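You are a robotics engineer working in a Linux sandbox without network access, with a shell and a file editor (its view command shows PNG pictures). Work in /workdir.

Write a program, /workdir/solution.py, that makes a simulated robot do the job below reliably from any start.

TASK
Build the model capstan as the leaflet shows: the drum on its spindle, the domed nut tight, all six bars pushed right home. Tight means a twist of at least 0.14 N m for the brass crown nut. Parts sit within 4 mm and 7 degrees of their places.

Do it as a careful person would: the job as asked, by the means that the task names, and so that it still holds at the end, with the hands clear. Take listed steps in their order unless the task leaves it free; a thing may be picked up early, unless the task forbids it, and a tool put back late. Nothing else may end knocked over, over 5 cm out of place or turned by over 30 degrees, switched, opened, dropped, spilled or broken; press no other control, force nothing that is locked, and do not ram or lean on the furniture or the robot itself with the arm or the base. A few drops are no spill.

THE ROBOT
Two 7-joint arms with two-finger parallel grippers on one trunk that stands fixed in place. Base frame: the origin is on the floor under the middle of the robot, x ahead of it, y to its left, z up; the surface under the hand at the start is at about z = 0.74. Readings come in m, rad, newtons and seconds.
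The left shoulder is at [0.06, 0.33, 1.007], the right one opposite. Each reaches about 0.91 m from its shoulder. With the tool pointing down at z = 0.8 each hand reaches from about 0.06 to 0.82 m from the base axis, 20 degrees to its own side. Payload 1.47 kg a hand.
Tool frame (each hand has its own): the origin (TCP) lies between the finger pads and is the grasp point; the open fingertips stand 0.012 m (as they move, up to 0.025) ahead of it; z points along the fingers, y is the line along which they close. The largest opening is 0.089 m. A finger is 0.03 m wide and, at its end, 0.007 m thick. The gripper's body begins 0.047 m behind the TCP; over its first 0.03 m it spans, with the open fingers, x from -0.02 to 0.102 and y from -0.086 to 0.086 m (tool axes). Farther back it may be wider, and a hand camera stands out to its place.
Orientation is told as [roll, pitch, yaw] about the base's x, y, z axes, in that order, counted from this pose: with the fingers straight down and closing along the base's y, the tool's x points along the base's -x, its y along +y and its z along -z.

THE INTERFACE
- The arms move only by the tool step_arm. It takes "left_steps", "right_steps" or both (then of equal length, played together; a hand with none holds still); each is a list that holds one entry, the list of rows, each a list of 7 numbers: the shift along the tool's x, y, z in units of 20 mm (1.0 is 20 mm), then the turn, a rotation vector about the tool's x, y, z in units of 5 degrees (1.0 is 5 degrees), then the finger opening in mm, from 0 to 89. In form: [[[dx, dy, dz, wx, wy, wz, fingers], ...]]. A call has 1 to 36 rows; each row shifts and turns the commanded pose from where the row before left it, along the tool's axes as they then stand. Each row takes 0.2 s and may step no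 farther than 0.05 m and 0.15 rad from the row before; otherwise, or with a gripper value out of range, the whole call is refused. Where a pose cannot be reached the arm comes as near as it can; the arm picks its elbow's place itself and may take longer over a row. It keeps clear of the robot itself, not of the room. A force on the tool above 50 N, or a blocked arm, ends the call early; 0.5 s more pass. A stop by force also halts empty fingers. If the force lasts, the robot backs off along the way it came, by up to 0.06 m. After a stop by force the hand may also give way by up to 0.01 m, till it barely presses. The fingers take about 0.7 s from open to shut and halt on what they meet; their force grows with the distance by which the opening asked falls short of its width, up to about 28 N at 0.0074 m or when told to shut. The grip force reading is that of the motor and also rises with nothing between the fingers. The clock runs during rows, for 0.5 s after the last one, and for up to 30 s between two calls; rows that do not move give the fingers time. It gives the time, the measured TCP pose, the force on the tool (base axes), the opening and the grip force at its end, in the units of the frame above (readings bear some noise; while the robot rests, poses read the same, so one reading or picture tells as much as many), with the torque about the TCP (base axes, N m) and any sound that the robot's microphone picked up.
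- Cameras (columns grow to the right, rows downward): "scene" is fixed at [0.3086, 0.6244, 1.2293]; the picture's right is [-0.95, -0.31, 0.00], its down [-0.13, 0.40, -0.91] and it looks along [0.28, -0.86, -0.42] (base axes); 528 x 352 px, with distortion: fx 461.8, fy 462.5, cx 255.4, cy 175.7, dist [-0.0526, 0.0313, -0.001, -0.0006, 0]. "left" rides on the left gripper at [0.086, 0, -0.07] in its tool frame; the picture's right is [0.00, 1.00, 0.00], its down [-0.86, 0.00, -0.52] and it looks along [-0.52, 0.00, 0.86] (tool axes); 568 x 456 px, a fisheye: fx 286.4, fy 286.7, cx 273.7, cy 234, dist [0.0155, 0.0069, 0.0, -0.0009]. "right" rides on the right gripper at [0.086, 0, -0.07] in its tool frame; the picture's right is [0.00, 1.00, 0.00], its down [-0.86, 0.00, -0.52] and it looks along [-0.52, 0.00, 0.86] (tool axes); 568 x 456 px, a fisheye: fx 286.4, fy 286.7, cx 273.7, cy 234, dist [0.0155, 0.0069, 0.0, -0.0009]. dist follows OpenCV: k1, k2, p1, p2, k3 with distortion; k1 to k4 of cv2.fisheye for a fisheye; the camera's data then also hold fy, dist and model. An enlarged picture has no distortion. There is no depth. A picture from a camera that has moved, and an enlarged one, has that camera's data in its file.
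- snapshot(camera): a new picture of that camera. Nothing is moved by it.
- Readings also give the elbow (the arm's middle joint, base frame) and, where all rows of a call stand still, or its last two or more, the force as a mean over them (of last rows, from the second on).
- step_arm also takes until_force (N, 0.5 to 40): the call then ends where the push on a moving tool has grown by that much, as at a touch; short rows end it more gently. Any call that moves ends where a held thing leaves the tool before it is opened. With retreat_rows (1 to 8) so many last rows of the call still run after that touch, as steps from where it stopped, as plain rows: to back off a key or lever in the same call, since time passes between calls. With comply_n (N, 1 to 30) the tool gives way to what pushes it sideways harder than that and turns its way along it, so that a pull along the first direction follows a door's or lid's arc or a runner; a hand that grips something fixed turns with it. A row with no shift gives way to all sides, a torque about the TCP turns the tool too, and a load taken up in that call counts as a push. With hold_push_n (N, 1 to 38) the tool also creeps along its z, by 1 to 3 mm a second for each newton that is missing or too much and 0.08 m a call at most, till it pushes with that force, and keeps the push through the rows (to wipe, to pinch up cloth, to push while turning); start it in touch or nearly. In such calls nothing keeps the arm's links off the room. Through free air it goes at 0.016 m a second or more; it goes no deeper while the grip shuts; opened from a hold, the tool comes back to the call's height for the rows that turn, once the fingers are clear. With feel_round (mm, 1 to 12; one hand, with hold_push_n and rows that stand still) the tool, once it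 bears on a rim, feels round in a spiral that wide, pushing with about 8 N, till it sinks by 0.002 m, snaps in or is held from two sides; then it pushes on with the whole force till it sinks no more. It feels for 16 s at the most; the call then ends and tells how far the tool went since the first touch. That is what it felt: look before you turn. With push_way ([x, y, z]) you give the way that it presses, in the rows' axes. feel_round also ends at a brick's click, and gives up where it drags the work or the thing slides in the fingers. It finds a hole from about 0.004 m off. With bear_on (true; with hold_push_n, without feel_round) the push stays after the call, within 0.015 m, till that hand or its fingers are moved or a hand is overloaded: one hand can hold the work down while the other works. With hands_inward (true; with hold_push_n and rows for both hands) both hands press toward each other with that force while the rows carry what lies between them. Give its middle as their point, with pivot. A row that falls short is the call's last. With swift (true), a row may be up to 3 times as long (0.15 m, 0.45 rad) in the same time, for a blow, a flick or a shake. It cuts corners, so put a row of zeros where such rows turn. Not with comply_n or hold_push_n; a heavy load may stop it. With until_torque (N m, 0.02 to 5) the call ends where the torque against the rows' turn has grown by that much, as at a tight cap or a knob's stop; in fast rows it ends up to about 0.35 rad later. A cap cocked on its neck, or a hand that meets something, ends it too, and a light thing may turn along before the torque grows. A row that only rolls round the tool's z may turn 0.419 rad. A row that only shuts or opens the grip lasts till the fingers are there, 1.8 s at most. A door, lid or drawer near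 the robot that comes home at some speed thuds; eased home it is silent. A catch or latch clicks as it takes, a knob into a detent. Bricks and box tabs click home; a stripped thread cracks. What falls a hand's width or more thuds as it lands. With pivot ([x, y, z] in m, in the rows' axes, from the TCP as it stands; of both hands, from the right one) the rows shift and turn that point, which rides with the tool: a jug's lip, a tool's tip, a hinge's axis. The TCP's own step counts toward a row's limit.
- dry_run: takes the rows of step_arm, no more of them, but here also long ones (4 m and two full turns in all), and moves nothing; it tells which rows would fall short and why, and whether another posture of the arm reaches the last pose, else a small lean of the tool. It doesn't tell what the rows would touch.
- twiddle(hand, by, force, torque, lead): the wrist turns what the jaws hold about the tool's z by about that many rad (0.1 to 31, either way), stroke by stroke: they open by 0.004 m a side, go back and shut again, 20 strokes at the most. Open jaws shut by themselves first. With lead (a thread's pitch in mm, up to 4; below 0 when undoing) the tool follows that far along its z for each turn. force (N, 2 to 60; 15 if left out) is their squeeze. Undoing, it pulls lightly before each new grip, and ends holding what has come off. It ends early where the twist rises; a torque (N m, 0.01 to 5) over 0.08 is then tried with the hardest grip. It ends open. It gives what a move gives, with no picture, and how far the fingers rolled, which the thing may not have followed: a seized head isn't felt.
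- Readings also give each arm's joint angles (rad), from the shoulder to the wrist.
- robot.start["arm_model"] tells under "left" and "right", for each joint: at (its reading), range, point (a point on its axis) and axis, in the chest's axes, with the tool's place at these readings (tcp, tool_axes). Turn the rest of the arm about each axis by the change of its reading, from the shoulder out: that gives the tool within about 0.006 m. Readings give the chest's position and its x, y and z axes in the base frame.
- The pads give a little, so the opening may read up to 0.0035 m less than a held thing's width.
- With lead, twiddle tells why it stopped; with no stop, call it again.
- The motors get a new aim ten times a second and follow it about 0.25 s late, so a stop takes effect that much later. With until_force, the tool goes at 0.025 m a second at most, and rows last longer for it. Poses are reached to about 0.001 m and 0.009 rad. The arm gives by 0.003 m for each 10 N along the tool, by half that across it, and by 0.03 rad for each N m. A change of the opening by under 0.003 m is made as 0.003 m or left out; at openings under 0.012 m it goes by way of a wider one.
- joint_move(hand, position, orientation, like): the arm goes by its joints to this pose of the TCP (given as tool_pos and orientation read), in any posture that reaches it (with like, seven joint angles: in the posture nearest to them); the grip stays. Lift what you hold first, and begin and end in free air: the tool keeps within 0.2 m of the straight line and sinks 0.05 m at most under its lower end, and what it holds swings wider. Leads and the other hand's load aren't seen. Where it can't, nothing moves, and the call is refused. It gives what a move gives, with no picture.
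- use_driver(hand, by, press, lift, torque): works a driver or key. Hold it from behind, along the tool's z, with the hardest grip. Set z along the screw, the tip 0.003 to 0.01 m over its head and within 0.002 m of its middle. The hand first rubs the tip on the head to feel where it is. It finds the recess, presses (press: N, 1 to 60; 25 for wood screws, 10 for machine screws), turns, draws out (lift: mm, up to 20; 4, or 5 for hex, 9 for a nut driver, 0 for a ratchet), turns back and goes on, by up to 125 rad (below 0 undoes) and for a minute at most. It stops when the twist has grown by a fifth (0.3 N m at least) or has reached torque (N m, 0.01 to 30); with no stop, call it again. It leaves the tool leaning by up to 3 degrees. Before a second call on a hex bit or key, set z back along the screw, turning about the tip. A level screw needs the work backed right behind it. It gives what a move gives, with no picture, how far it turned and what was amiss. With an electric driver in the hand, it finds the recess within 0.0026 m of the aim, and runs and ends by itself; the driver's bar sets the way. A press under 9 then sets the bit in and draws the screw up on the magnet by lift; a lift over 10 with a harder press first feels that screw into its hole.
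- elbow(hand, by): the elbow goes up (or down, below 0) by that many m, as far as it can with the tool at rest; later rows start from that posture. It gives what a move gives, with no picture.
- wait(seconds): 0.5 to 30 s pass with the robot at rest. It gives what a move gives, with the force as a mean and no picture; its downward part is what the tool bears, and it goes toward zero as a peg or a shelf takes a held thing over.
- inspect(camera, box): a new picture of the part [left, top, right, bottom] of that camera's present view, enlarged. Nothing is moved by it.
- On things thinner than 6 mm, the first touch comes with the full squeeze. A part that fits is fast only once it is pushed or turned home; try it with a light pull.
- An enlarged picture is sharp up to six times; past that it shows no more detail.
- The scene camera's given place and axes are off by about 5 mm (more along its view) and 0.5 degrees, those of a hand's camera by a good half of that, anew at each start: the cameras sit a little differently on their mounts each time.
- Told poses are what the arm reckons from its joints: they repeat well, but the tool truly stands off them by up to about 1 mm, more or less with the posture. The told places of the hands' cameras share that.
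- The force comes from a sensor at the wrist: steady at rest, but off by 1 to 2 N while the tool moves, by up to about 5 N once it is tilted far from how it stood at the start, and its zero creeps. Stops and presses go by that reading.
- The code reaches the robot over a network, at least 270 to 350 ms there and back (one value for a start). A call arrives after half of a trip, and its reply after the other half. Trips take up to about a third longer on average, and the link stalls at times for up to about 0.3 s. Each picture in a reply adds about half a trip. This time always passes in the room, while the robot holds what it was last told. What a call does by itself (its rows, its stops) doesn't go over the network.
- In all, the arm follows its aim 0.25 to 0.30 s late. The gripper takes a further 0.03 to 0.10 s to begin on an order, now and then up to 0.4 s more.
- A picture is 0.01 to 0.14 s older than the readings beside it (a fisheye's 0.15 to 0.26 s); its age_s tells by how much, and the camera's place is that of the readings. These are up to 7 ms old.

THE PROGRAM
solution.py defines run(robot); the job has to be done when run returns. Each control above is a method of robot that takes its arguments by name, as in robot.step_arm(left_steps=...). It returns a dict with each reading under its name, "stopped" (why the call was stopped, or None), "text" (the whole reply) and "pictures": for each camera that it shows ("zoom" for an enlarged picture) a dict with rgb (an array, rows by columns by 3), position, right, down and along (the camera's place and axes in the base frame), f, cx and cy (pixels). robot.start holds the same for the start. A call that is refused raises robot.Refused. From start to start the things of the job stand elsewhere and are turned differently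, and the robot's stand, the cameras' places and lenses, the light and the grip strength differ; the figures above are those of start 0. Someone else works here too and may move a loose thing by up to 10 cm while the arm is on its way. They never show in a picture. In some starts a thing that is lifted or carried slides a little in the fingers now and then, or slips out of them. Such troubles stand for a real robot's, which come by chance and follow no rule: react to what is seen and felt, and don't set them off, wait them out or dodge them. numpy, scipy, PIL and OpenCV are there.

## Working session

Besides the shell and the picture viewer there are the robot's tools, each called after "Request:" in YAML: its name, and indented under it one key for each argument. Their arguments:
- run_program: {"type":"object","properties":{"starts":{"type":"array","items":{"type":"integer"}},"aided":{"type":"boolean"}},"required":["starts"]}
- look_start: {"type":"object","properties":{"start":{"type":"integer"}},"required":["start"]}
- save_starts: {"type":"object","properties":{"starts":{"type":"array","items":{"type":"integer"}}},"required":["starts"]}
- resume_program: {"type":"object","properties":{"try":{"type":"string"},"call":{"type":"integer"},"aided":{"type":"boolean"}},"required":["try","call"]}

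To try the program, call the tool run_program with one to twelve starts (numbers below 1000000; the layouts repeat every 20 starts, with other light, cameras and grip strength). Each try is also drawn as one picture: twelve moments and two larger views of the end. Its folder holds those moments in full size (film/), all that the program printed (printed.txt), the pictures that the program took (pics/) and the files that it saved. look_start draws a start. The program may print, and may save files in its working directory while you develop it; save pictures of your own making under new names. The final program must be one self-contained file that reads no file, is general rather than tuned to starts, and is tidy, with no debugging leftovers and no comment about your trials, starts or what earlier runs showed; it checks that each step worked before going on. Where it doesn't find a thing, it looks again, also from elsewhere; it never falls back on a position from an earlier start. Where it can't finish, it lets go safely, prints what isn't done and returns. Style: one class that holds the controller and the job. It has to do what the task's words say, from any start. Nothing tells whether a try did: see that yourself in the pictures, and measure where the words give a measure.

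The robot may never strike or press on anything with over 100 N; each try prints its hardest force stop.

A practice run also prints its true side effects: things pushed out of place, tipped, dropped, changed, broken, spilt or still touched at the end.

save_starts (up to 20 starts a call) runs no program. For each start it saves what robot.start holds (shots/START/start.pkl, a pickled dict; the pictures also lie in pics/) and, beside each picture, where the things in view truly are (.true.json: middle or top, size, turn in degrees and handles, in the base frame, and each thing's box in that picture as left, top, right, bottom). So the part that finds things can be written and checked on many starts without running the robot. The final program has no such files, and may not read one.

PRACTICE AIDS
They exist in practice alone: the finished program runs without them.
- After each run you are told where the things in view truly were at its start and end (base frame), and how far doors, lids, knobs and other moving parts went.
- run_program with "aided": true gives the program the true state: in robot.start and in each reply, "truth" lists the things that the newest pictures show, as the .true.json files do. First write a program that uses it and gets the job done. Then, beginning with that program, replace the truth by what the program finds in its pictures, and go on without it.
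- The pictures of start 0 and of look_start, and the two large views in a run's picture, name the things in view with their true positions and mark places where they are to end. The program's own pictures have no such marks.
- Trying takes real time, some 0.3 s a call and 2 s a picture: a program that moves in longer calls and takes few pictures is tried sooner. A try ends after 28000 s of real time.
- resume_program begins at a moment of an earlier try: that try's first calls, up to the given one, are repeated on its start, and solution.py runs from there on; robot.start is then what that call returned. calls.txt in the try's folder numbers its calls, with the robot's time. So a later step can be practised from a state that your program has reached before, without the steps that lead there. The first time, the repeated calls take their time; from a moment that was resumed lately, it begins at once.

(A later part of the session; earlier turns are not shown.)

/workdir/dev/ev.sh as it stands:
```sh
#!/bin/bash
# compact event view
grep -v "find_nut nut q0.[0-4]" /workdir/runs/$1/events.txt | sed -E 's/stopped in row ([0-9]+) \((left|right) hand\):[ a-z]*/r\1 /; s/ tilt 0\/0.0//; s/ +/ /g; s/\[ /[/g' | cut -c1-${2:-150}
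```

```bash
cd /workdir; sed -n 900,1324p dev/ctl.py
```

```text
        self.opening[hand] = opening
        start = self.hover(pose, opening, 0.03)
        if np.linalg.norm(turn_between(self.aim[hand][1], start[1])) > 0.3:
            self.travel(hand, start)
        self.settle(hand, start)
        if self.touch(hand, pose, 6):
            raise RuntimeError("the fingers met something on their way in")

    def shut(self, hand, width):
        if abs(self.fingers(hand, 0) - width) > 0.004:
            raise RuntimeError("the fingers did not shut on the part")

    def grip(self, hand, pose, opening, width):
        self.straddle(hand, pose, opening)
        self.shut(hand, width)

    def close_up(self, hand, outline, pose, spread, grasp, least):
        """Measures a thing from just over the place where it is to be gripped. Returns pose, share and view."""
        self.opening[hand], back = (89, 0.07) if hand == LEFT else (50, 0.05)
        self.travel(hand, self.hover(grasp(pose), self.opening[hand], back))
        view = self.zoom(hand, outline, pose, 0.025)
        pose, share, _ = self.fit([view], outline, pose, spread)
        if share < least:
            raise RuntimeError("the part is no longer where it was seen")
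        return pose, share, view

    def pick(self, hand, pose, grasp, opening, width):
        """Grips the thing at this pose and notes how it sits in the fingers."""
        self.failed.append(grasp)
        self.grip(hand, grasp, opening, width)
        self.failed.pop()
        place, axes = compose(invert(self.pose(hand)), pose)
        tilt = np.arctan2(-axes[0, 2], -axes[2, 2])
        self.in_hand[hand] = place * (1, 0, 1), turn([0, tilt, 0]) @ FINGERS_DOWN
        self.picked_at[hand] = self.held(hand)
        self.stand.setdefault(hand, pose[0])
        self.hanging[hand] = np.linalg.norm(place) - 0.02

    def let_go(self, hand):
        """Opens the fingers a little and draws them back."""
        self.in_hand.pop(hand, None)
        if self.opening[hand] == 0:
            self.fingers(hand, min(89, 1000 * self.now[hand + "_width"] + 16))
        if self.aim[hand][0][2] < CLEAR:
            place, axes = compose(self.aim[hand], (-0.03 * UP, LEVEL))
            self.go(hand, (place, axes), self.reachable(hand, (at(place, max(place[2], CLEAR)), axes)))
        self.opening[hand] = 89

    def put_back(self, hand):
        """Sets what the hand holds down where it was picked up, and lets go."""
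        if hand in self.in_hand:
            place, axes = self.picked_at[hand]
            self.travel(hand, self.holding_at(hand, (place + 0.03 * UP, axes)))
            self.touch(hand, self.holding_at(hand, (place - 0.005 * UP, axes)), 3)
        self.let_go(hand)

    def lower_on_spindle(self, hand, yaw, seat, slack):
        """Lowers the held drum or nut over the spindle, feeling for the way. Returns whether it went on."""
        def over(z):
            return self.holding_at(hand, (at(self.axis, z), turn(yaw * UP)))

        self.settle(hand, over(SPINDLE_TIP + 0.01))
        for _ in range(8):
            place, axes = self.aim[hand]
            self.touch(hand, (at(place, over(seat - 0.008)[0][2]), axes), 5, 0.003)
            if self.held(hand)[0][2] < seat + slack:
                return True
            if place[2] - self.aim[hand][0][2] < 0.0015:
                self.follow(hand, [self.aim[hand]] * 5, hold_push_n=6, feel_round=3, push_way=(axes.T @ -UP).tolist())
        place, axes = self.aim[hand]
        self.go(hand, (at(place, over(SPINDLE_TIP + 0.02)[0][2]), axes))
        return False

    # ---------------------------------------------------------------- the job
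    # Each step looks at the model, returns True if its part is built, and else does what comes next.

    def mount_drum(self):
        self.axis = self.find(LEFT, "base", self.find_base)[0]
        if self.planks is None:
            self.planks = self.plank_angle(self.view_deck(LEFT))
        drum = self.find(LEFT, "drum", self.find_drum)
        if np.allclose(drum[0], self.axis):
            self.park(LEFT)
            return True
        if drum[1][2, 2] < 0.5:
            self.right_drum(drum)
            return False
        drum = self.calibrate(LEFT, self.drum_outline, drum)
        drum = self.close_up(LEFT, self.drum_outline, drum, STANDING, self.drum_grasp, 0.45)[0]
        self.pick(LEFT, drum, self.drum_grasp(drum), 89, 2 * DRUM_RADIUS)

        def yaw():
            return self.outward(LEFT, self.axis) + 0.55

        def station():
            return self.holding_at(LEFT, (at(self.axis, SPINDLE_TIP + 0.022), turn(yaw() * UP)))

        for _ in range(4):
            self.sight_base(LEFT, self.disc_outline, station)
            self.sight_held(LEFT, GRIPPED_DRUM, 0.4, self.drum_outline)
            if self.lower_on_spindle(LEFT, yaw(), SEAT, 0.015):
                self.let_go(LEFT)
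                return False
        raise RuntimeError("the drum does not go onto the spindle")

    def right_drum(self, drum):
        """Brings a fallen drum a step nearer to standing, and sets it down about where it stood.

        From its head it is laid on its side, then swung round with its head to the robot, then stood up.
        """
        upturned = drum[1][2, 2] < -0.5
        sighting = ((self.upturned_outline, drum, STANDING, self.drum_grasp) if upturned
                    else (self.fallen_outline, drum, FALLEN, self.fallen_grasp))
        drum = self.close_up(LEFT, *sighting, 0.4)[0]
        aside = self.stand.get(LEFT, drum[0]) - self.axis
        stand = at(self.axis + max(span(aside), 0.19) * heading(bearing(aside)), TABLE)
        grasp = compose(drum, ((-0.006, 0, DRUM_HEIGHT - 0.01), tool_axes(0, -SLANT)))
        sweep = wrap(np.pi - bearing(drum[1][:, 2]))
        if upturned:
            self.pick(LEFT, (at(drum[0], TABLE), LEVEL), self.drum_grasp(drum), 89, 2 * FOOT_RADIUS)
            self.picked_at[LEFT] = self.lying_drum(stand, np.pi)
        elif abs(sweep) < 0.6 and self.room(grasp, 89) > 0.005 and not self.times_failed(grasp):
            self.pick(LEFT, drum, grasp, 89, 2 * DRUM_RADIUS)
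            self.picked_at[LEFT] = stand, turn((self.outward(LEFT, stand) + 0.55) * UP)
        else:
            grasp = self.fallen_grasp(drum)
            width = 2 * DRUM_RADIUS if abs(grasp[1][:, 1] @ drum[1][:, 2]) < 0.5 else DRUM_HEIGHT
            self.pick(LEFT, (at(grasp[0], TABLE), LEVEL), grasp, 89, width)
            self.picked_at[LEFT] = stand, turn(sweep * UP) @ self.picked_at[LEFT][1]
        self.put_back(LEFT)
        self.unwind(LEFT)

    def draw_near(self, nut_on):
        """Slides the base toward the right shoulder if the upright hand would not reach over it."""
        if span(self.axis - SHOULDER[RIGHT]) < REACH + 0.004:
            return False
        top, width = (NUT_TIGHT + 0.025, NUT_WIDTH) if nut_on else (DRUM_TOP - 0.004, 2 * DRUM_RADIUS)

        def grasp():
            pitch = (span(self.axis - SHOULDER[RIGHT]) - REACH) / 0.2 + 0.1
            return at(self.axis, top), tool_axes(self.outward(RIGHT, self.axis) + 0.45, -pitch)

        self.sight_base(RIGHT, self.capstan_outline, lambda: compose(grasp(), (-0.07 * UP, LEVEL)))
        place, axes = grasp()
        self.grip(RIGHT, (place, axes), 89, width)
        pull = (REACH - 0.002 - span(self.axis - SHOULDER[RIGHT])) * heading(self.outward(RIGHT, self.axis))
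        self.go(RIGHT, (place + pull, axes), step=0.004)
        self.axis = self.axis + pull
        self.let_go(RIGHT)
        return True

    def side_station(self):
        """A pose from which the fingers, even when shut, hide little of the drum."""
        yaw = self.outward(RIGHT, self.axis) + 1.4
        return at(self.axis - 0.035 * heading(yaw) + 0.075 * heading(yaw + np.pi / 2), CLEAR), tool_axes(yaw)

    def top_station(self):
        """A pose from which the drum's top shows between the open fingers."""
        return at(self.axis, CLEAR + 0.01), tool_axes(self.outward(RIGHT, self.axis) + 1.2)

    def nut_height(self):
        """The height of the nut's underside on the spindle, or None if it is not there."""
        self.sight_base(RIGHT, self.capstan_outline, self.top_station)
        guess = at(self.axis, NUT_TIGHT + 0.003), LEVEL
        view = self.zoom(RIGHT, self.nut_outline, guess, 0.008)
        pose, share, _ = self.fit([view], self.dome_outline, guess, (0.0002, 0.0002, 0.005, 0, 0, 0), 0.008)
        return pose[0][2] if share > 0.16 else None

    def mount_nut(self):
        if RIGHT not in self.calibrated:
            self.sight_base(RIGHT, self.capstan_outline, self.top_station)
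            self.draw_near(False)
            self.axis = self.calibrate(RIGHT, self.capstan_outline, (self.axis, LEVEL))[0]
        height = self.nut_height()
        if height is not None and self.nut_stopped and height < NUT_TIGHT + 0.0015:
            return True
        if self.draw_near(height is not None):
            return False
        if height is None:
            self.place_nut()
        else:
            self.turn_nut(height)
        return False

    def place_nut(self):
        self.nut_stopped = False
        nut = self.find(RIGHT, "crown nut", self.find_nut)
        nut, share, view = self.close_up(RIGHT, self.nut_outline, nut, STANDING, self.nut_grasp, 0.2)
        if RIGHT in self.last_held:
            nut, share = self.fit_fallen_nut(view, nut[0])
        if share < 0.5:
            raise RuntimeError("the nut is no longer where it was seen")
        self.pick(RIGHT, (nut[0], LEVEL), self.nut_grasp(nut), 45, NUT_WIDTH)
        if nut[1][2, 2] < 0.5:
            self.roll_nut(2 if nut[1][2, 2] < -0.5 else 1)
            return

        def yaw():
            return self.outward(RIGHT, self.axis) + 1.2

        def station():
            return self.holding_at(RIGHT, (at(self.axis, SPINDLE_TIP + 0.02), turn(yaw() * UP)))

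        for _ in range(4):
            self.sight_base(RIGHT, self.capstan_outline, station)
            self.sight_held(RIGHT, GRIPPED_NUT, 0.15, self.nut_outline)
            if self.lower_on_spindle(RIGHT, yaw(), SPINDLE_TIP - 0.004, 0.002):
                self.let_go(RIGHT)
                return
        raise RuntimeError("the nut does not go onto the thread")

    def roll_nut(self, quarters):
        """Sets the fallen nut down about where it first stood and tips it from its dome to its side to its base.

        The wrist leans only to the left or back; on the right, the elbow would sink toward the furniture.
        """
        stand, raised, lowered = self.stand[RIGHT], 1.0, (-0.57, -0.1)

        def grasp(site, pitch, lift=0.0):
            return compose(site, compose(((0.015 + lift) * UP, tool_axes(0, pitch)), ((0.002, 0, -0.019), LEVEL)))

        def ease(site):
            """The hand's margin to the model, the arm's reach, the trunk and the other hand."""
            poses = [compose(grasp(site, pitch), (-back * UP, LEVEL))
                     for pitch in (raised, *lowered) for back in np.linspace(0, WRIST, 5)]
            return min(min(0.015, self.room(pose, 45), REACH - span(pose[0] - SHOULDER[RIGHT]),
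                           pose[0][0] - 0.2, span(pose[0] - PARKING[LEFT]) - 0.19) for pose in poses)

        feet = [stand + shift * heading(bearing(stand - self.axis)) for shift in (0, 0.02, 0.04)]
        site = max([(foot, turn((self.outward(RIGHT, foot) + swing) * UP))
                    for foot in feet for swing in (1.7, 2.0, 1.4, 2.3, 1.1, 2.6, 0.8, 2.9)], key=ease)
        self.picked_at[RIGHT] = site
        self.put_back(RIGHT)
        self.opening[RIGHT] = 40
        self.travel(RIGHT, grasp(site, raised, 0.025))
        for pitch in lowered[-quarters:]:
            self.go(RIGHT, grasp(site, raised, 0.004))
            self.touch(RIGHT, grasp(site, raised), 4)
            self.shut(RIGHT, NUT_WIDTH)
            self.go(RIGHT, grasp(site, raised, 0.01), grasp(site, pitch, 0.01))
            self.touch(RIGHT, grasp(site, pitch, -0.008), 2, 0.001)
            self.fingers(RIGHT, 34)
            self.go(RIGHT, grasp(site, pitch, 0.004))
        self.let_go(RIGHT)

    def turn_nut(self, height):
        """Runs the nut down; one that has jammed high up on the thread is first backed off."""
        pose = at(self.axis, height + 0.0265), tool_axes(self.outward(RIGHT, self.axis) + 1.2)
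        self.opening[RIGHT] = 45
        self.travel(RIGHT, compose(pose, (-0.03 * UP, LEVEL)))
        self.grip(RIGHT, pose, 45, NUT_WIDTH)
        way = -0.3 if self.nut_stopped else 1.0
        reply = self.read(self.robot.twiddle(hand=RIGHT, by=20 * way, lead=float(np.sign(way)), torque=NUT_TWIST))
        self.nut_stopped = way > 0 and "torque" in (reply["stopped"] or "")
        self.aim[RIGHT] = self.pose(RIGHT)
        self.let_go(RIGHT)

    def bar_pose(self, angle, radius, droop=0.0):
        """A bar that points at the drum's axis along heading(angle), with its middle this far out."""
        place = at(self.axis - radius * heading(angle), SOCKET - droop * (radius - PIVOT))
        return place, turn(angle * UP) @ turn([0, -droop, 0])

    def mount_bars(self):
        bars = self.survey_bars()
        taken = [angle for angle, _, _ in bars]
        self.radius = BAR_HOME + BAR_HALF if bars else DRUM_RADIUS
        if len(bars) == 6 and abs(wrap(taken[0] - self.planks, SIXTH)) < 0.1:
            return self.finish_bars(bars)
        if self.draw_near(True):
            return False
        first = self.outward(RIGHT, self.axis) + LEAST_SWING
        aligned = first + (self.planks - first) % SIXTH
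        in_the_way = [angle for angle in taken if 0.1 < wrap(angle - first) < SIXTH + 0.12]
        if len(bars) == 6:
            self.turn_drum(self.grip_mounted_bar(aligned + wrap(taken[0] - aligned, SIXTH)), aligned)
        elif in_the_way:
            self.turn_drum(self.grip_mounted_bar(in_the_way[0]), first)
        else:
            self.fetch_bar()
            self.turn_drum(self.insert_bar(taken), aligned if len(bars) == 5 else first)
        self.let_go(RIGHT)
        return False

    def finish_bars(self, bars):
        """Turning the drum shakes the bars in their sockets: sees to one that has crept out or aside."""
        crept = [angle for angle, out, _ in bars if out > (LOOSE if among(angle, self.pushed) else CREPT)]
        askew = [angle for angle, _, aside in bars if abs(aside) > ASKEW and not among(angle, self.straightened)]
        if crept:
            self.pushed.append(crept[0])
            self.straightened = []
            self.grip_mounted_bar(crept[0])
        elif askew:
            self.straightened.append(askew[0])
            self.straddle(RIGHT, self.hover_over_bar(askew[0], 0.082), 30)
            for opening in (21, 17, 1000 * BAR_WIDTH + 2.3, 30):
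                self.fingers(RIGHT, opening)
        else:
            return True
        self.let_go(RIGHT)
        return False

    def hover_over_bar(self, angle, radius):
        """Goes to just over a mounted bar, in line with its socket, and returns the pose that grips it there.

        Over the far bars the hand leans so that the wrist stays above the drum, within reach.
        """
        near = abs(wrap(angle - self.outward(RIGHT, self.axis))) < np.pi / 2
        axes = tool_axes(angle + np.pi) if near else tool_axes(angle, radius / WRIST)
        place = self.bar_pose(angle, radius, DROOP)[0]
        self.opening[RIGHT] = 30
        self.travel(RIGHT, (place - 0.045 * axes[:, 2], axes))
        return place - 0.015 * axes[:, 2], axes

    def grip_mounted_bar(self, angle):
        """Grips a bar in the drum and pushes it home. It is first eased back and lifted level, or it may jam."""
        self.grip(RIGHT, self.hover_over_bar(angle, BAR_HOME), 30, BAR_WIDTH)
        hold = compose(invert(self.bar_pose(angle, BAR_HOME, DROOP)), self.aim[RIGHT])
        self.go(RIGHT, compose(self.bar_pose(angle, BAR_HOME + 0.003), hold), step=0.002)
        self.push_home(angle)
        return angle

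    def fetch_bar(self):
        bar = self.find(RIGHT, "next bar", self.find_bar)
        bar, share, view = self.close_up(RIGHT, self.bar_outline, bar, LYING, self.bar_grasp, 0.42)
        if share < 0.75:  # it may lean on a rail of the rest
            leaning = self.in_line(view, bar[0], TABLE + 0.014), bar[1]
            bar, share = self.fit_tilted(view, self.bar_outline, leaning, LEANING, 0.85)
        if share < (0.6 if self.has_ends(view, bar) else 0.85):
            raise RuntimeError("what looked like a bar is none")
        grasp = self.bar_grasp(bar)
        if self.failures_near(bar) > 1 and bar[0][2] > TABLE + 0.015:
            self.clear_flanks(bar, grasp)
        self.pick(RIGHT, bar, grasp, BAR_OPENING, BAR_WIDTH)

    def clear_flanks(self, bar, grasp):
        """Runs the fingers along a crowded bar from beyond its end, over the rails, pushing its neighbour off."""
        z, along = bar[0][2] + 0.0225, heading(bearing(bar[1][:, 0]))
        start = self.roomiest([(at(bar[0] + shift * along, z), grasp[1]) for shift in (0.1, -0.1)], BAR_OPENING)
        self.failed.append(start)
        self.straddle(RIGHT, start, BAR_OPENING)
        self.touch(RIGHT, (at(grasp[0], z), grasp[1]), 3)

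    def insert_bar(self, taken):
        """Pushes the held bar home in a free socket. Returns the angle at which it went in.

        After a miss it aims at another height, and sights the bar against another background.
        """
        for lift, aside in zip((0.0015, 0.0024, 0.0006, 0.0015, -0.0003, 0.0033), (0, 0, 0.15, 0.3, 0.15, 0.3)):
            view = self.sight_base(RIGHT, self.capstan_outline, self.side_station)
            angle, plain = self.socket_angle(view, self.axis)
            last = self.outward(RIGHT, self.axis) + LEAST_SWING + SIXTH + 0.12
            angle = last - (last - angle) % SIXTH
            if plain < 0.3 or among(angle, taken):
                raise RuntimeError("no free socket faces the hand")

            def along(radius, swing=0.0):
                place, axes = self.bar_pose(angle + swing, radius)
                return self.holding_at(RIGHT, (place + lift * UP, axes))

            self.travel(RIGHT, along(0.122, aside))
            self.sight_held(RIGHT, GRIPPED_BAR, 0.4, self.bar_end_outline, self.bar_tip_outline)
            self.settle(RIGHT, along(0.092))
            self.touch(RIGHT, along(BAR_HOME - 0.004), 3.5, 0.002)
            if span(self.held(RIGHT)[0] - self.axis) < BAR_HOME + 0.003:
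                self.axis = at(self.held(RIGHT)[0] + BAR_HOME * heading(angle), SEAT)
                del self.in_hand[RIGHT]
                return angle
            self.go(RIGHT, along(0.1), step=0.004)
        raise RuntimeError("the bar does not go into the socket")

    def push_home(self, angle):
        place, axes = self.aim[RIGHT]
        if not self.touch(RIGHT, (place + 0.02 * heading(angle), axes), 3.5, 0.001):
            raise RuntimeError("the bar met no stop in its socket")

    def turn_drum(self, angle, goal):
        """Turns the drum by the gripped bar, a little past the goal and back to take out the play."""
        sweep = wrap(goal - angle)
        place, axes = self.aim[RIGHT]
        arm = place - self.axis - 0.0007 * heading(angle)
        past = sweep + 0.04 * np.sign(sweep)
        steps = [*(past * (1 - np.cos(np.linspace(0, np.pi, 33))) / 2), (past + sweep) / 2, sweep, sweep]
        self.follow(RIGHT, [(self.axis + turn(step * UP) @ arm, turn(step * UP) @ axes) for step in steps])
        self.pushed, self.straightened = [], []
        self.push_home(angle + sweep)

    def attempt(self, hand, name, step, rounds):
        """Repeats a step till it finds its part built, setting down what it holds after each mishap."""
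        for _ in range(rounds):
            try:
                built, self.mishaps = step(), 0
                if built:
                    return True
            except (RuntimeError, self.robot.Refused) as problem:
                print(f"{name}: {problem}")
                self.mishaps += 1
                self.recover(hand)
        return False

    def recover(self, hand):
        """Sets down what the hand holds, or else lets go, and frees the arm, by its joints alone if need be."""
        for action in (self.put_back, self.let_go, self.take_posture):
            try:
                self.aim[hand] = self.pose(hand)
                action(hand)
                self.unwind(hand, anyway=self.mishaps > 1)
                return
            except (RuntimeError, self.robot.Refused) as problem:
                print(f"letting go: {problem}")

    def build(self):
        steps = [(RIGHT, "right arm ready", lambda: self.take_posture(RIGHT), 2),
                 (LEFT, "left arm ready", lambda: self.take_posture(LEFT), 2),
                 (LEFT, "drum on the spindle", self.mount_drum, 12),
                 (RIGHT, "nut tight", self.mount_nut, 18),
                 (RIGHT, "six bars home", self.mount_bars, 32)]
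        while steps and self.attempt(*steps[0]):
            steps.pop(0)
        for hand in SHOULDER:
            self.attempt(hand, "hand clear", lambda: self.park(hand) or True, 2)
        print("not done: " + ", ".join(step[1] for step in steps) if steps else "the capstan is built")


def run(robot):
    CapstanBuilder(robot).build()
```

```bash
cd /workdir; ls runs | tail -12; cat dev/wrap.py; cat dev/drop.py; cat dev/show.py; cat dev/off.py; cat dev/ed.py
```

```text
067_start311
068_start311
069_start320
069_start321
069_start322
069_start323
069_start324
069_start325
069_start326
069_start327
069_start328
069_start329


# ------------------------------------------------------------------ development logging
import pickle, sys, time, traceback
NAMES = {'capstan_outline': ('planked capstan base', SEAT), 'disc_outline': ('planked capstan base', SEAT),
         'drum_outline': ('capstan drum', -0.038), 'nut_outline': ('brass crown nut', -0.008),
         'dome_outline': ('brass crown nut', -0.008), 'top_outline': ('capstan drum', SEAT), 'fallen_outline': ('capstan drum', 0), 'bar_outline': ('capstan bar', 0), 'bar_end_outline': ('capstan bar', 0)}
LIMIT = 4
class Logged(CapstanBuilder):
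    def __init__(s, robot):
        s.log = []; s.events = []; s.T = None; s.depth = 0
        for h in SHOULDER:
            if h not in robot.start.get('pictures', {}): robot.start.setdefault('pictures', {})[h] = robot.snapshot(camera=h)['pictures'][h]
        super().__init__(robot)
    def ev(s, *a):
        s.events.append('%6.1f ' % s.now['clock'] + ' '.join(str(x) for x in a))
    def read(s, r):
        super().read(r)
        if 'truth' in r and r.get('pictures'): s.T = r['truth']
        odd = [l for l in r['text'].split('\n') if not l.startswith(('clock', 'left_', 'right_', 'chest')) and 'joints allow' not in l and not r.get('pictures')]
        if odd:
            h = 'right' if 'right' in r['text'].split('clock')[0] or 'left' not in ' '.join(odd) else 'left'
            s.ev('>', sys._getframe(2).f_code.co_name, ' / '.join(l.replace('the force on the tool changed by as much as was asked; the commanded pose now', '')[:110].split('  l')[0] for l in odd), s.now[h + '_tool_pos'], s.now[h + '_force'])
        return r
    def as_view(s, hand, pic):
        v = super().as_view(hand, pic); p = dict(pic); p['rgb'] = cv2.imencode('.jpg', pic['rgb'], [1, 97, cv2.IMWRITE_JPEG_SAMPLING_FACTOR, cv2.IMWRITE_JPEG_SAMPLING_FACTOR_444])[1]
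        v['n'] = len(s.log)
        s.log.append(dict(tag=sys._getframe(2).f_code.co_name + ('W' if 'dist' in pic else ''), hand=hand, pic=p, pose=s.pose(hand), width=s.now[hand + '_width'],
                          joints=s.now[hand + '_joint angles'], elbow=s.now[hand + '_elbow'], truth=s.T, clock=s.now['clock'], error=s.mount_error[hand].copy(), fits=[]))
        return v
    def fit(s, views, outline, pose, spread, *a):
        p, q, e = super().fit(views, outline, pose, spread, *a); name = 'bar_outline' if isinstance(outline, tuple) and len(outline) > 1 else (outline[0] if isinstance(outline, tuple) else outline).__name__; who = sys._getframe(1).f_code.co_name; who = sys._getframe(2).f_code.co_name if who == 'fit_tilted' else who; err = ''
        if s.T and name in NAMES:
            ts = [t for t in s.T if t['name'] == NAMES[name][0]]; z = NAMES[name][1]
            if ts:
                t = min(ts, key=lambda t: np.linalg.norm(t['centre'] - p[0])); c = np.array(t['centre']); c = at(c, z) if z > 0 else c + z * UP
                if name == 'fallen_outline': c = c - 0.038 * p[1][:, 2]
                err = 'err %s tilt %s/%.1f' % ((views[0]['tool'][1].T @ (p[0] - c) * 1000).round(1), t['tilt'], np.degrees(np.arccos(min(1, abs(p[1][2, 2])))))
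        s.log[views[-1]['n']]['fits'].append((name, pose, p, q, spread))
        if who != 'find_bar' and (who != '<listcomp>' and who != 'fit_fallen_nut' or q > 0.5) and (name != 'fallen_outline' or q > 0.5 or who != 'find_drum') and (who != 'survey_bars' or 0.3 < q < 0.9):
            s.ev('#%d' % views[-1]['n'], who, name[:-8], 'q%.2f' % q, p[0].round(4), err, (e * 1000).round(1) if len(a) > 1 else '')
        return p, q, e
    def straddle(s, hand, pose, opening):
        s.ev('straddle', pose[0].round(3), 'swing %.2f' % s.swing(hand, pose), 'room %.1f' % (1000 * s.room(pose, opening))); super().straddle(hand, pose, opening)
    def shine(s, view, nut):
        x = super().shine(view, nut)
        if view['fisheye'] is None: s.ev('shine %.2f' % x)
        return x
    def socket_angle(s, view, axis):
        a, q = super().socket_angle(view, axis); t = [t for t in s.T or [] if t['name'] == 'capstan drum']
        s.ev('socket q%.2f' % q, 'err %.1f' % np.degrees(wrap(a - np.radians(t[0]['yaw']), SIXTH)) if t else ''); return a, q
    def survey_bars(s):
        b = super().survey_bars(); o = s.outward(RIGHT, s.axis)
        s.ev('BARS', ' '.join('%d:%.1f/%.1f' % (round(np.degrees(wrap(a - o))), r * 1000, l * 1000) for a, r, l in b), 'J', s.now['right_joint angles'][2], 'planks %.0f' % np.degrees(s.planks), ('derr %.1f perr %.1f' % (np.degrees(wrap(b[0][0] - np.radians(s.tr('capstan drum')['yaw']), SIXTH)), np.degrees(wrap(s.planks - np.radians(s.tr('planked capstan base')['yaw']), np.pi)))) if b and s.T else ''); return b
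    def unwind(s, hand, **k):
        j = s.now[hand + '_joint angles']; r = super().unwind(hand, **k)
        if r: s.ev('UNWOUND', hand, j)
        return r
    def tr(s, n): return [t for t in s.T if t['name'] == n][0]
    def push_home(s, a):
        p = s.pose(RIGHT)[0]; super().push_home(a); s.ev('pushed %.1f' % (np.linalg.norm(s.pose(RIGHT)[0] - p) * 1000))
    def sight_held(s, hand, *a):
        old = s.in_hand[hand]; super().sight_held(hand, *a); new = s.in_hand[hand]
        s.ev('held', (new[0] * 1000).round(1), 'slid', ((new[0] - old[0]) * 1000).round(1), np.degrees(turn_between(old[1], new[1])).round(1))
    def recover(s, hand):
        s.ev('PROBLEM', sys.exc_info()[1], [f.name for f in traceback.extract_tb(sys.exc_info()[2])][1:], s.now[hand + '_tool_pos'], s.now[hand + '_orientation'], s.now[hand + '_joint angles'], s.now['text'][:300].split('clock')[0]); super().recover(hand)
        s.depth += 1
        if s.depth >= LIMIT: raise KeyboardInterrupt
def run(robot):
    j = Logged(robot)
    try: j.build()
    except KeyboardInterrupt: print('dev limit')
    finally:
        pickle.dump(j.log, open('log.pkl', 'wb')); open('events.txt', 'w').write('\n'.join(j.events) + '\n')

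# ------------------------------------------------------------------ practice drops
LIMIT = 14
class Dropper(Logged):
    cutting = False
    def travel(s, hand, pose):
        if hand in s.in_hand and sys._getframe(1).f_code.co_name == 'sight_base':
            w = s.now[hand + '_width']; name = 'capstan drum' if w > 0.04 else 'brass crown nut' if w > 0.018 else 'capstan bar'
            if DROPS.get(name, 0) > 0 and s.skip.setdefault(name, int(s.rng.integers(SKIP.get(name, 1)))) <= 0:
                DROPS[name] -= 1; s.cutting = name
            elif name in s.skip: s.skip[name] -= 1
        super().travel(hand, pose)
    def follow(s, hand, poses, **feel):
        if not s.cutting: return super().follow(hand, poses, **feel)
        name, s.cutting = s.cutting, False
        way = np.cumsum([np.linalg.norm(b[0] - a[0]) for a, b in zip([s.aim[hand]] + poses, poses)])
        k = max(3, int(np.searchsorted(way, way[-1] * s.rng.uniform(*WHERE))))
        first = max(0, k - 30)
        if first: super().follow(hand, poses[:first])
        rows = []; wide = 1000 * s.now[hand + '_width'] + 6
        for i, pose in enumerate((poses + poses[-1:] * 6)[first:k + 4]):
            shift, spin = compose(invert(s.aim[hand]), pose); s.aim[hand] = pose
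            rows.append([*(shift / 0.02).tolist(), *(np.degrees(turn_between(LEVEL, spin)) / 5).tolist(), wide if i + first >= k - 1 else 0.0])
        s.read(s.robot.step_arm(**{hand + '_steps': [rows]})); s.aim[hand] = s.pose(hand); where = s.held(hand)[0]; del s.in_hand[hand]
        s.read(s.robot.wait(seconds=3)); s.fingers(hand, 0)
        T = []
        for c in ('scene', hand):
            r = s.robot.snapshot(camera=c); T += [t for t in r.get('truth', []) if t['name'] == name and (name != 'capstan bar' or abs(t['centre'][2] - 0.757) > 0.0015 and abs(t['centre'][2] - 0.83) > 0.0015)]
        t = T[0] if T else None
        line = 'DROP %s from %s (%.3f off axis) -> %s' % (name, where.round(3), span(where - s.axis), t and (t['centre'], 'tilt', t['tilt'], 'moved %.3f axis %.3f' % (span(t['centre'] - where), span(t['centre'] - s.axis))))
        s.ev(line); print(line)
        if STOP and (not t or (t['tilt'] > 5 or t['centre'][2] > {'capstan drum': 0.78, 'brass crown nut': 0.75, 'capstan bar': 0.76}[name]) or DROPS[name] == 0 and sum(DROPS.values()) == 0): raise KeyboardInterrupt
        raise RuntimeError('dropped on purpose')
def run(robot):
    j = Dropper(robot); j.skip = {}; j.rng = np.random.default_rng(int(robot.start['pictures']['left']['rgb'].sum()) + SEED)
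    try: j.build()
    except KeyboardInterrupt: print('dev limit')
    finally:
        pickle.dump(j.log, open('log.pkl', 'wb')); open('events.txt', 'w').write('\n'.join(j.events) + '\n')
import sys
from off import *
# python show.py RUN cols scale n n n ... ; n+ draws fits
log=loadlog(sys.argv[1]); cols=int(sys.argv[2]); sc=float(sys.argv[3]); ims=[];lab=[]
for t in sys.argv[4:]:
    e=log[int(t.rstrip('+'))]
    if t.endswith('+') and e['fits']:
        F.mount_error[e['hand']]=e['error']; v=F.v(e); name,g,p,q,_=max(e['fits'],key=lambda f:f[3])
        ims.append(F.draw(v,getattr(F,name),p)); lab.append('%s %s q%.2f'%(t,e['tag'],q))
    else:
        ims.append(bgr(e['pic']['rgb'])); lab.append(t+' '+e['tag'])
mont(ims,'/workdir/dev/a.png',cols,sc,lab)
from ctl import *
from data import shots
from logs import *
import time
class Fake(CapstanBuilder):
    def __init__(s): s.mount_error={h:np.zeros(6) for h in SHOULDER}
    def pose(s,h): return s._p
    def v(s,e):
        s._p=e['pose']; v=s.as_view(e['hand'],e['pic']); v['rgb']=e['pic']['rgb']; return v
    def draw(s,v,outline,pose,g=0.7):
        im=np.ascontiguousarray((255*(v['rgb'][...,::-1]/255.)**g).astype(np.uint8)); a,uv,n,w=s.lay(v,outline,pose)
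        if len(a)==0: return im
        off,wt=s.nearest_edges(v,uv,n,w,3)
        for p,o,k in zip(uv,off,wt): cv2.circle(im,tuple(np.int32(p*16)),20,(0,255,0) if k>.3 and abs(o)<2 else (255,0,255),-1,cv2.LINE_AA,4)
        return im
F=Fake()
def tr(e,name): return [t for t in e['truth'] if t['name']==name]
BASE,DRUM,NUT,BAR='planked capstan base','capstan drum','brass crown nut','capstan bar'
s=open('/workdir/dev/ctl.py').read()
def rep(a,b):
    global s
    assert s.count(a)==1,(s.count(a),a)
    s=s.replace(a,b)
def cut(a,b,new):
    global s
    i=s.index(a); j=s.index(b,i); s=s[:i]+new+s[j:]
def save(): open('/workdir/dev/ctl.py','w').write(s)
```

```bash
cd /workdir; dev/ev.sh 069_start321 130 | tail -60
```

```text
 456.9 UNWOUND right [0.066, 0.634, 0.719, 1.515, -0.44, 1.157, -2.004]
 461.6 #84 sight_base capstan q0.85 [0.6783 -0.0461 0.7691] err [1.1 0.7 -0.1] 
 461.6 #85 nut_height dome q0.00 [0.6783 -0.0461 0.8418] err [58.4 -109. -97. ] tilt 90/0.0 
 467.5 #89 find_nut nut q0.78 [0.5662 0.0138 0.7402] err [-7.8 -0.1 4.8] tilt 90/0.0 
 467.5 shine 1.33
 483.4 #90 close_up nut q0.37 [0.5731 0.007 0.74 ] err [-6.6 2.9 5. ] tilt 90/0.0 
 483.4 PROBLEM the nut is no longer where it was seen ['mount_nut', 'place_nut'] [0.5579, 0.015, 0.8161] [-0.002, 0.005, -0.271] [
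 500.7 UNWOUND right [0.063, 0.641, 0.728, 1.506, -0.443, 1.171, -2.004]
 505.4 #91 sight_base capstan q0.86 [0.6785 -0.0458 0.769 ] err [0.8 0.6 0. ] 
 505.4 #92 nut_height dome q0.01 [0.6785 -0.0458 0.8476] err [58.4 -109.2 -102.6] tilt 90/0.0 
 510.3 #96 find_nut nut q0.60 [0.5688 0.0114 0.7407] err [-5.4 -2.9 4.3] tilt 90/0.0 
 510.3 #97 find_nut nut q0.69 [0.6228 0.3098 0.739 ] err [-303.8 -56.9 5.9] tilt 90/0.0 
 510.3 shine 0.08
 517.4 #99 find_nut nut q0.72 [0.5707 0.0138 0.741 ] err [-8.3 3.8 4. ] tilt 90/0.0 
 517.4 shine 1.33
 534.4 #100 close_up nut q0.39 [0.573 0.0082 0.74 ] err [-6.7 3. 5. ] tilt 90/0.0 
 534.4 PROBLEM the nut is no longer where it was seen ['mount_nut', 'place_nut'] [0.5619, 0.0147, 0.816] [-0.004, -0.002, -0.115] 
 552.5 UNWOUND right [0.291, 0.559, 0.401, 1.511, -0.236, 1.119, -2.285]
 557.2 #101 sight_base capstan q0.85 [0.6782 -0.046 0.7691] err [1. 0.9 -0.1] 
 557.2 #102 nut_height dome q0.00 [0.6782 -0.046 0.849 ] err [59. -108.9 -103.8] tilt 90/0.0 
 563.9 #104 find_nut nut q0.75 [0.5708 0.0144 0.7411] err [-8.7 4.3 3.9] tilt 90/0.0 
 563.9 shine 1.32
 580.9 #105 close_up nut q0.41 [0.574 0.0077 0.74 ] err [-7.7 2.7 5. ] tilt 90/0.0 
 580.9 PROBLEM the nut is no longer where it was seen ['mount_nut', 'place_nut'] [0.5631, 0.015, 0.8157] [-0.002, -0.004, -0.115] 
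 599.6 UNWOUND right [0.545, 0.529, 0.073, 1.515, -0.045, 1.098, -2.396]
 604.3 #106 sight_base capstan q0.86 [0.6782 -0.0461 0.7688] err [1.1 0.9 0.2] 
 604.3 #107 nut_height dome q0.00 [0.6782 -0.0461 0.849 ] err [58.5 -109.2 -103.8] tilt 90/0.0 
 608.3 #109 find_nut nut q0.50 [0.5648 0.0148 0.7377] err [-8.7 -1.8 7.4] tilt 90/0.0 
 608.3 #114 find_nut nut q0.69 [0.6224 0.3099 0.7391] err [-269.1 -151.9 6. ] tilt 90/0.0 
 608.3 shine 0.08
 618.0 #116 find_nut nut q0.84 [0.5691 0.0157 0.7403] err [-10.2 0.6 4.6] tilt 90/0.0 
 618.0 shine 1.30
 633.8 #117 close_up nut q0.38 [0.5738 0.0074 0.74 ] err [-7.5 2.6 5. ] tilt 90/0.0 
 633.8 PROBLEM the nut is no longer where it was seen ['mount_nut', 'place_nut'] [0.5603, 0.016, 0.8168] [-0.002, 0.002, -0.159] [
 652.0 UNWOUND right [0.354, 0.55, 0.325, 1.511, -0.187, 1.114, -2.265]
 656.6 #118 sight_base capstan q0.87 [0.6783 -0.0459 0.7691] err [0.9 0.7 -0.1] 
 656.6 #119 nut_height dome q0.00 [0.6783 -0.0459 0.849 ] err [58.3 -109.3 -103.9] tilt 90/0.0 
 664.3 #121 find_nut nut q0.80 [0.5687 0.0156 0.7406] err [-9.9 0.9 4.4] tilt 90/0.0 
 664.3 shine 1.31
 680.1 #122 close_up nut q0.34 [0.5734 0.0076 0.74 ] err [-7.1 2.9 5. ] tilt 90/0.0 
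 680.1 PROBLEM the nut is no longer where it was seen ['mount_nut', 'place_nut'] [0.5611, 0.0162, 0.8178] [-0.005, 0.004, -0.167] 
 698.4 UNWOUND right [0.389, 0.548, 0.279, 1.506, -0.162, 1.115, -2.272]
 703.1 #123 sight_base capstan q0.85 [0.6784 -0.046 0.769 ] err [0.9 0.7 -0. ] 
 703.1 #124 nut_height dome q0.00 [0.6784 -0.046 0.849 ] err [58.5 -109.3 -103.8] tilt 90/0.0 
 703.1 #127 find_nut nut q0.61 [0.6222 0.3126 0.739 ] err [-302.8 -74.2 6.1] tilt 90/0.0 
 703.1 shine 0.27
 703.1 #129 find_nut nut q0.60 [0.6848 0.3124 0.739 ] err [-298.9 -136.7 6.3] tilt 90/0.0 
 703.1 shine 0.19
 712.4 #131 find_nut nut q0.75 [0.5662 0.0127 0.7408] err [-6.7 -0.2 4.2] tilt 90/0.0 
 712.4 shine 1.33
 727.2 #132 close_up nut q0.34 [0.5727 0.007 0.74 ] err [-6.1 2.7 5. ] tilt 90/0.0 
 727.2 PROBLEM the nut is no longer where it was seen ['mount_nut', 'place_nut'] [0.5586, 0.0146, 0.8168] [0.0, -0.003, -0.271] [0
 744.5 UNWOUND right [0.066, 0.63, 0.717, 1.518, -0.44, 1.155, -2.004]
 749.2 #133 sight_base capstan q0.85 [0.6785 -0.0458 0.7691] err [0.8 0.6 -0.1] 
 749.2 #134 nut_height dome q0.01 [0.6785 -0.0458 0.8381] err [59.1 -108.6 -93.3] tilt 90/0.0 
 755.2 #136 find_nut nut q0.75 [0.5663 0.0127 0.7409] err [-6.7 -0.4 4.1] tilt 90/0.0 
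 755.2 shine 1.32
 769.7 #137 close_up nut q0.43 [0.573 0.0073 0.74 ] err [-6.4 3.1 5. ] tilt 90/0.0 
 769.7 PROBLEM the nut is no longer where it was seen ['mount_nut', 'place_nut'] [0.5567, 0.0143, 0.815] [-0.007, 0.0, -0.264] [0.
 787.2 UNWOUND right [0.063, 0.63, 0.724, 1.518, -0.445, 1.166, -2.005]
```

```bash
cd /workdir/dev; python show.py 069_start321 4 0.7 89+ 90+ 99+ 100+ 116+ 117+ 131+ 132+; cd ..; dev/ev.sh 069_start321 130 | grep -n DROP
```

```text
8: 48.8 DROP capstan drum from [0.664 0.156 0.88 ] (0.205 off axis) -> ([0.671, 0.159, 0.778], 'tilt', 0, 'moved 0.008 axis 0.207')
42: 167.4 DROP brass crown nut from [0.653 -0.045 0.88 ] (0.025 off axis) -> ([0.566, 0.006, 0.753], 'tilt', 90, 'moved 0.101 axis 0.
```

View /workdir/dev/a.png

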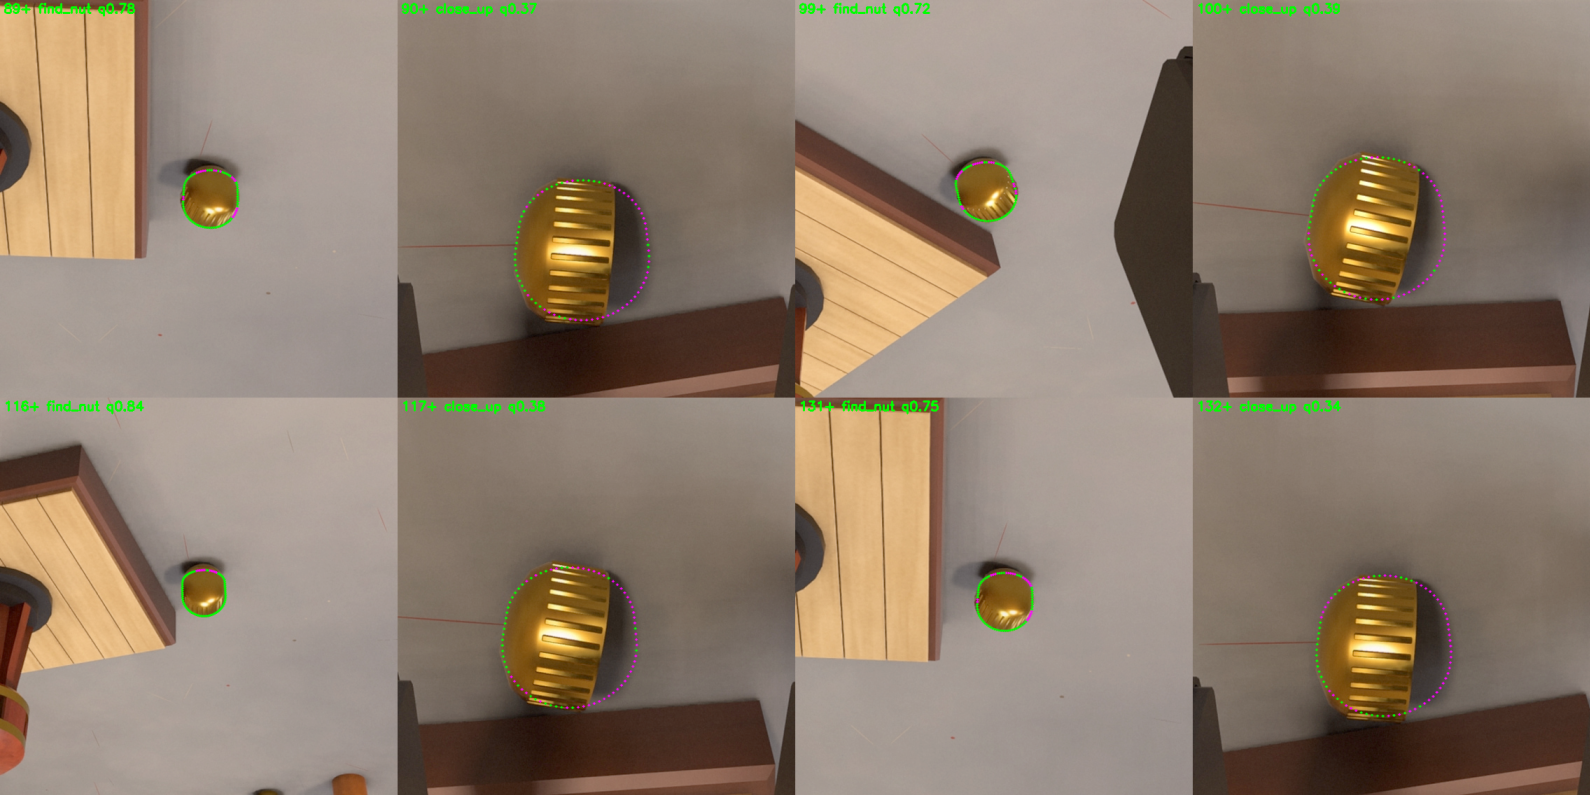

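```bash
cd /workdir; dev/ev.sh 069_start325 150 | grep -A24 "DROP brass" | head -50; echo ======; dev/ev.sh 069_start329 150 | grep -A60 "DROP capstan bar" | tail -45
```

```text
 172.9 DROP brass crown nut from [0.314 0.025 0.88 ] (0.143 off axis) -> ([0.273, -0.018, 0.748], 'tilt', 180, 'moved 0.059 axis 0.189')
 172.9 PROBLEM dropped on purpose ['mount_nut', 'place_nut', 'sight_base', 'travel', 'travel', 'go', 'follow'] [0.3145, 0.0242, 0.9077] [0.002, 0.002,
 183.1 UNWOUND right [0.286, -0.045, 0.656, 2.262, 0.035, 0.918, 2.206]
 187.9 #39 sight_base capstan q0.83 [0.4577 0.0245 0.7691] err [1. -1.4 -0.1] 
 187.9 #40 nut_height dome q0.00 [0.4577 0.0245 0.849 ] err [24. -187.5 -109.9] tilt 180/0.0 
 187.9 #43 find_nut nut q0.77 [0.2754 -0.0181 0.7473] err [1. -2.2 -7.3] tilt 180/0.0 
 187.9 shine 0.11
 201.2 #50 find_nut nut q0.78 [0.5882 0.3188 0.7391] err [-336.8 -315.3 -1.5] tilt 180/0.0 
 201.2 shine 0.05
 201.2 #51 find_nut nut q0.81 [0.5253 0.3194 0.7387] err [-337.4 -252.3 -1.1] tilt 180/0.0 
 201.2 shine 0.07
 201.2 #53 find_nut nut q0.73 [0.2729 -0.0167 0.745 ] err [-1.3 0.1 -5. ] tilt 180/0.0 
 201.2 shine 0.05
 208.9 #57 find_nut nut q0.62 [0.5257 0.3165 0.7409] err [-397.7 132.6 -1.2] tilt 180/0.0 
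 208.9 shine 0.19
 208.9 #59 find_nut nut q0.87 [0.2734 -0.0127 0.7407] err [-3.3 4.1 -0.8] tilt 180/0.0 
 208.9 shine 0.08
 217.0 #65 find_nut nut q0.74 [0.5848 0.3173 0.7397] err [-218.9 -402.1 -1.8] tilt 180/0.0 
 217.0 shine 0.09
 217.0 #66 find_nut nut q0.72 [0.522 0.3166 0.74 ] err [-238.2 -342.4 -2. ] tilt 180/0.0 
 217.0 shine 0.13
 217.0 #67 find_nut nut q0.80 [0.2693 -0.0157 0.7424] err [-3.3 2.7 -2.4] tilt 180/0.0 
 217.0 shine 0.11
 226.4 PROBLEM the crown nut is not in sight ['mount_nut', 'place_nut', 'find'] [0.4207, -0.4202, 1.0001] [-0.002, 0.007, 1.201] [-0.096, -0.354, -0.1
 232.5 UNWOUND right [-0.096, -0.354, -0.127, 2.297, -0.056, 1.196, 1.744]
======
1079.8 #125 close_up bar q0.61 [0.6845 -0.236 0.761 ] err [1.8 2.4 -9. ] tilt 166/0.0 
1079.8 #125 fetch_bar bar q0.68 [0.6849 -0.2363 0.7551] err [2.3 2.5 -3.1] tilt 166/9.6 
1079.8 #125 fetch_bar bar q0.74 [0.6826 -0.2343 0.7543] err [-0.7 1.8 -2.3] tilt 166/12.7 
1079.8 #125 fetch_bar bar q0.66 [0.6858 -0.2366 0.7551] err [3.2 2.4 -3.1] tilt 166/11.8 
1079.8 #125 fetch_bar bar q0.59 [0.682 -0.2351 0.7537] err [-0.9 2.8 -1.7] tilt 166/11.6 
1079.8 #125 fetch_bar bar q0.60 [0.6844 -0.2356 0.7604] err [1.5 2.1 -8.4] tilt 166/3.6 
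1079.8 PROBLEM what looked like a bar is none ['mount_bars', 'fetch_bar'] [0.6862, -0.2308, 0.8175] [-0.003, 0.004, 2.674] [0.267, 0.717, -0.148, 1.46
1087.4 #126 sight_base top q1.00 [0.692 -0.0281 0.7692] err [0.5 1.4 -0. ] 
1087.4 BARS 21:0.5/0.6 141:1.6/-1.4 -159:1.4/-0.9 -99:0.6/0.4 -39:0.0/1.4 J -0.251 planks 167 derr 0.3 perr 0.2
1101.7 #130 close_up bar q0.67 [0.6852 -0.2365 0.7668] err [2.7 2.5 -14.8] tilt 166/0.0 
1101.7 #130 fetch_bar bar q0.53 [0.6828 -0.2351 0.7554] err [-0.1 2.4 -3.5] tilt 166/7.9 
1101.7 #130 fetch_bar bar q0.75 [0.6821 -0.2347 0.7539] err [-0.9 2.4 -1.9] tilt 166/11.8 
1101.7 #130 fetch_bar bar q0.47 [0.6795 -0.2338 0.7572] err [-3.7 2.8 -5.2] tilt 166/5.6 
1101.7 #130 fetch_bar bar q0.87 [0.683 -0.2347 0.7532] err [-0.1 2. -1.2] tilt 166/15.2 
1101.7 straddle [0.683 -0.235 0.768] swing 2.57 room 32.0
1110.2 > follow r8 [0.683, -0.2344, 0.7772] [0.7, 0.6, 1.1]
1110.2 PROBLEM the fingers met something on their way in ['mount_bars', 'fetch_bar', 'pick', 'grip', 'straddle', 'straddle'] [0.683, -0.2344, 0.7772] 
1120.1 UNWOUND right [0.407, 0.634, -0.356, 1.389, 0.23, 1.155, 0.436]
1125.2 #131 sight_base top q0.99 [0.6922 -0.028 0.7692] err [0.5 1.2 -0.1] 
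1125.2 #132 survey_bars bar_end q0.89 [0.6458 -0.0757 0.8298] err [0.4 0.5 0.4] tilt 3/3.0 
1125.2 BARS 21:0.5/0.5 141:1.6/-1.4 -159:1.4/-0.8 -99:0.7/0.4 -39:0.2/1.5 J -0.016 planks 167 derr 0.3 perr 0.2
1137.7 #134 close_up bar q0.70 [0.6859 -0.2363 0.7623] err [3.1 1.9 -10.3] tilt 166/0.2 
1137.7 #134 fetch_bar bar q0.54 [0.6838 -0.2356 0.7576] err [0.9 2.4 -5.6] tilt 166/2.8 
1137.7 #134 fetch_bar bar q0.78 [0.6825 -0.2342 0.7541] err [-0.8 1.7 -2.1] tilt 166/13.4 
1137.7 #134 fetch_bar bar q0.60 [0.6848 -0.2361 0.7598] err [2.1 2.3 -7.9] tilt 166/1.3 
1137.7 #134 fetch_bar bar q0.63 [0.6818 -0.2348 0.7546] err [-1.2 2.6 -2.7] tilt 166/10.4 
1137.7 #134 fetch_bar bar q0.65 [0.6827 -0.2349 0.7565] err [-0.3 2.2 -4.5] tilt 166/5.9 
1137.7 PROBLEM what looked like a bar is none ['mount_bars', 'fetch_bar'] [0.701, -0.2372, 0.818] [-0.009, -0.007, 2.662] [0.216, 0.768, -0.106, 1.367
1147.3 UNWOUND right [0.216, 0.681, -0.113, 1.271, 0.089, 1.194, 0.574]
1152.3 #135 sight_base top q1.00 [0.6923 -0.0281 0.7691] err [0.6 1.2 0. ] 
1152.3 BARS 21:0.5/0.6 141:1.5/-1.4 -159:1.2/-0.8 -99:0.5/0.4 -39:0.1/1.3 J -0.058 planks 167 derr 0.3 perr 0.2
1164.8 #138 close_up bar q0.58 [0.6826 -0.2354 0.7591] err [-0.3 2.7 -7.1] tilt 166/0.0 
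1164.8 #138 fetch_bar bar q0.85 [0.6832 -0.2349 0.755 ] err [0.1 2.1 -3. ] tilt 166/9.2 
1164.8 #138 fetch_bar bar q0.58 [0.683 -0.2352 0.7542] err [-0.1 2.4 -2.2] tilt 166/7.0 
1164.8 #138 fetch_bar bar q0.69 [0.6776 -0.2326 0.7548] err [-6. 2.3 -2.7] tilt 166/6.7 
1164.8 #138 fetch_bar bar q0.65 [0.6828 -0.2354 0.7535] err [-0.1 2.7 -1.5] tilt 166/6.8 
1164.8 #138 fetch_bar bar q0.74 [0.6822 -0.2348 0.7568] err [-0.9 2.3 -4.8] tilt 166/5.5 
1164.8 PROBLEM what looked like a bar is none ['mount_bars', 'fetch_bar'] [0.6738, -0.2323, 0.8202] [0.0, -0.005, 2.712] [0.41, 0.696, -0.33, 1.518, 0
1174.7 UNWOUND right [0.412, 0.604, -0.346, 1.429, 0.216, 1.148, 0.463]
1179.8 #139 sight_base top q1.00 [0.6922 -0.0279 0.7693] err [0.5 1.1 -0.1] 
1179.8 BARS 21:0.6/0.5 141:1.7/-1.3 -159:1.3/-0.8 -99:0.5/0.4 -39:0.0/1.3 J 0.037 planks 167 derr 0.3 perr 0.2
1212.5 #146 close_up bar q0.66 [0.6865 -0.2369 0.7644] err [4. 2.4 -12.4] tilt 166/0.0 
1212.5 #146 fetch_bar bar q0.70 [0.6814 -0.2341 0.7544] err [-1.8 2.1 -2.4] tilt 166/8.4 
1212.5 #146 fetch_bar bar q0.52 [0.6828 -0.2347 0.7551] err [-0.2 2.1 -3.1] tilt 166/8.0 
1212.5 #146 fetch_bar bar q0.69 [0.6852 -0.2362 0.7604] err [2.6 2.3 -8.4] tilt 166/2.3 
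```

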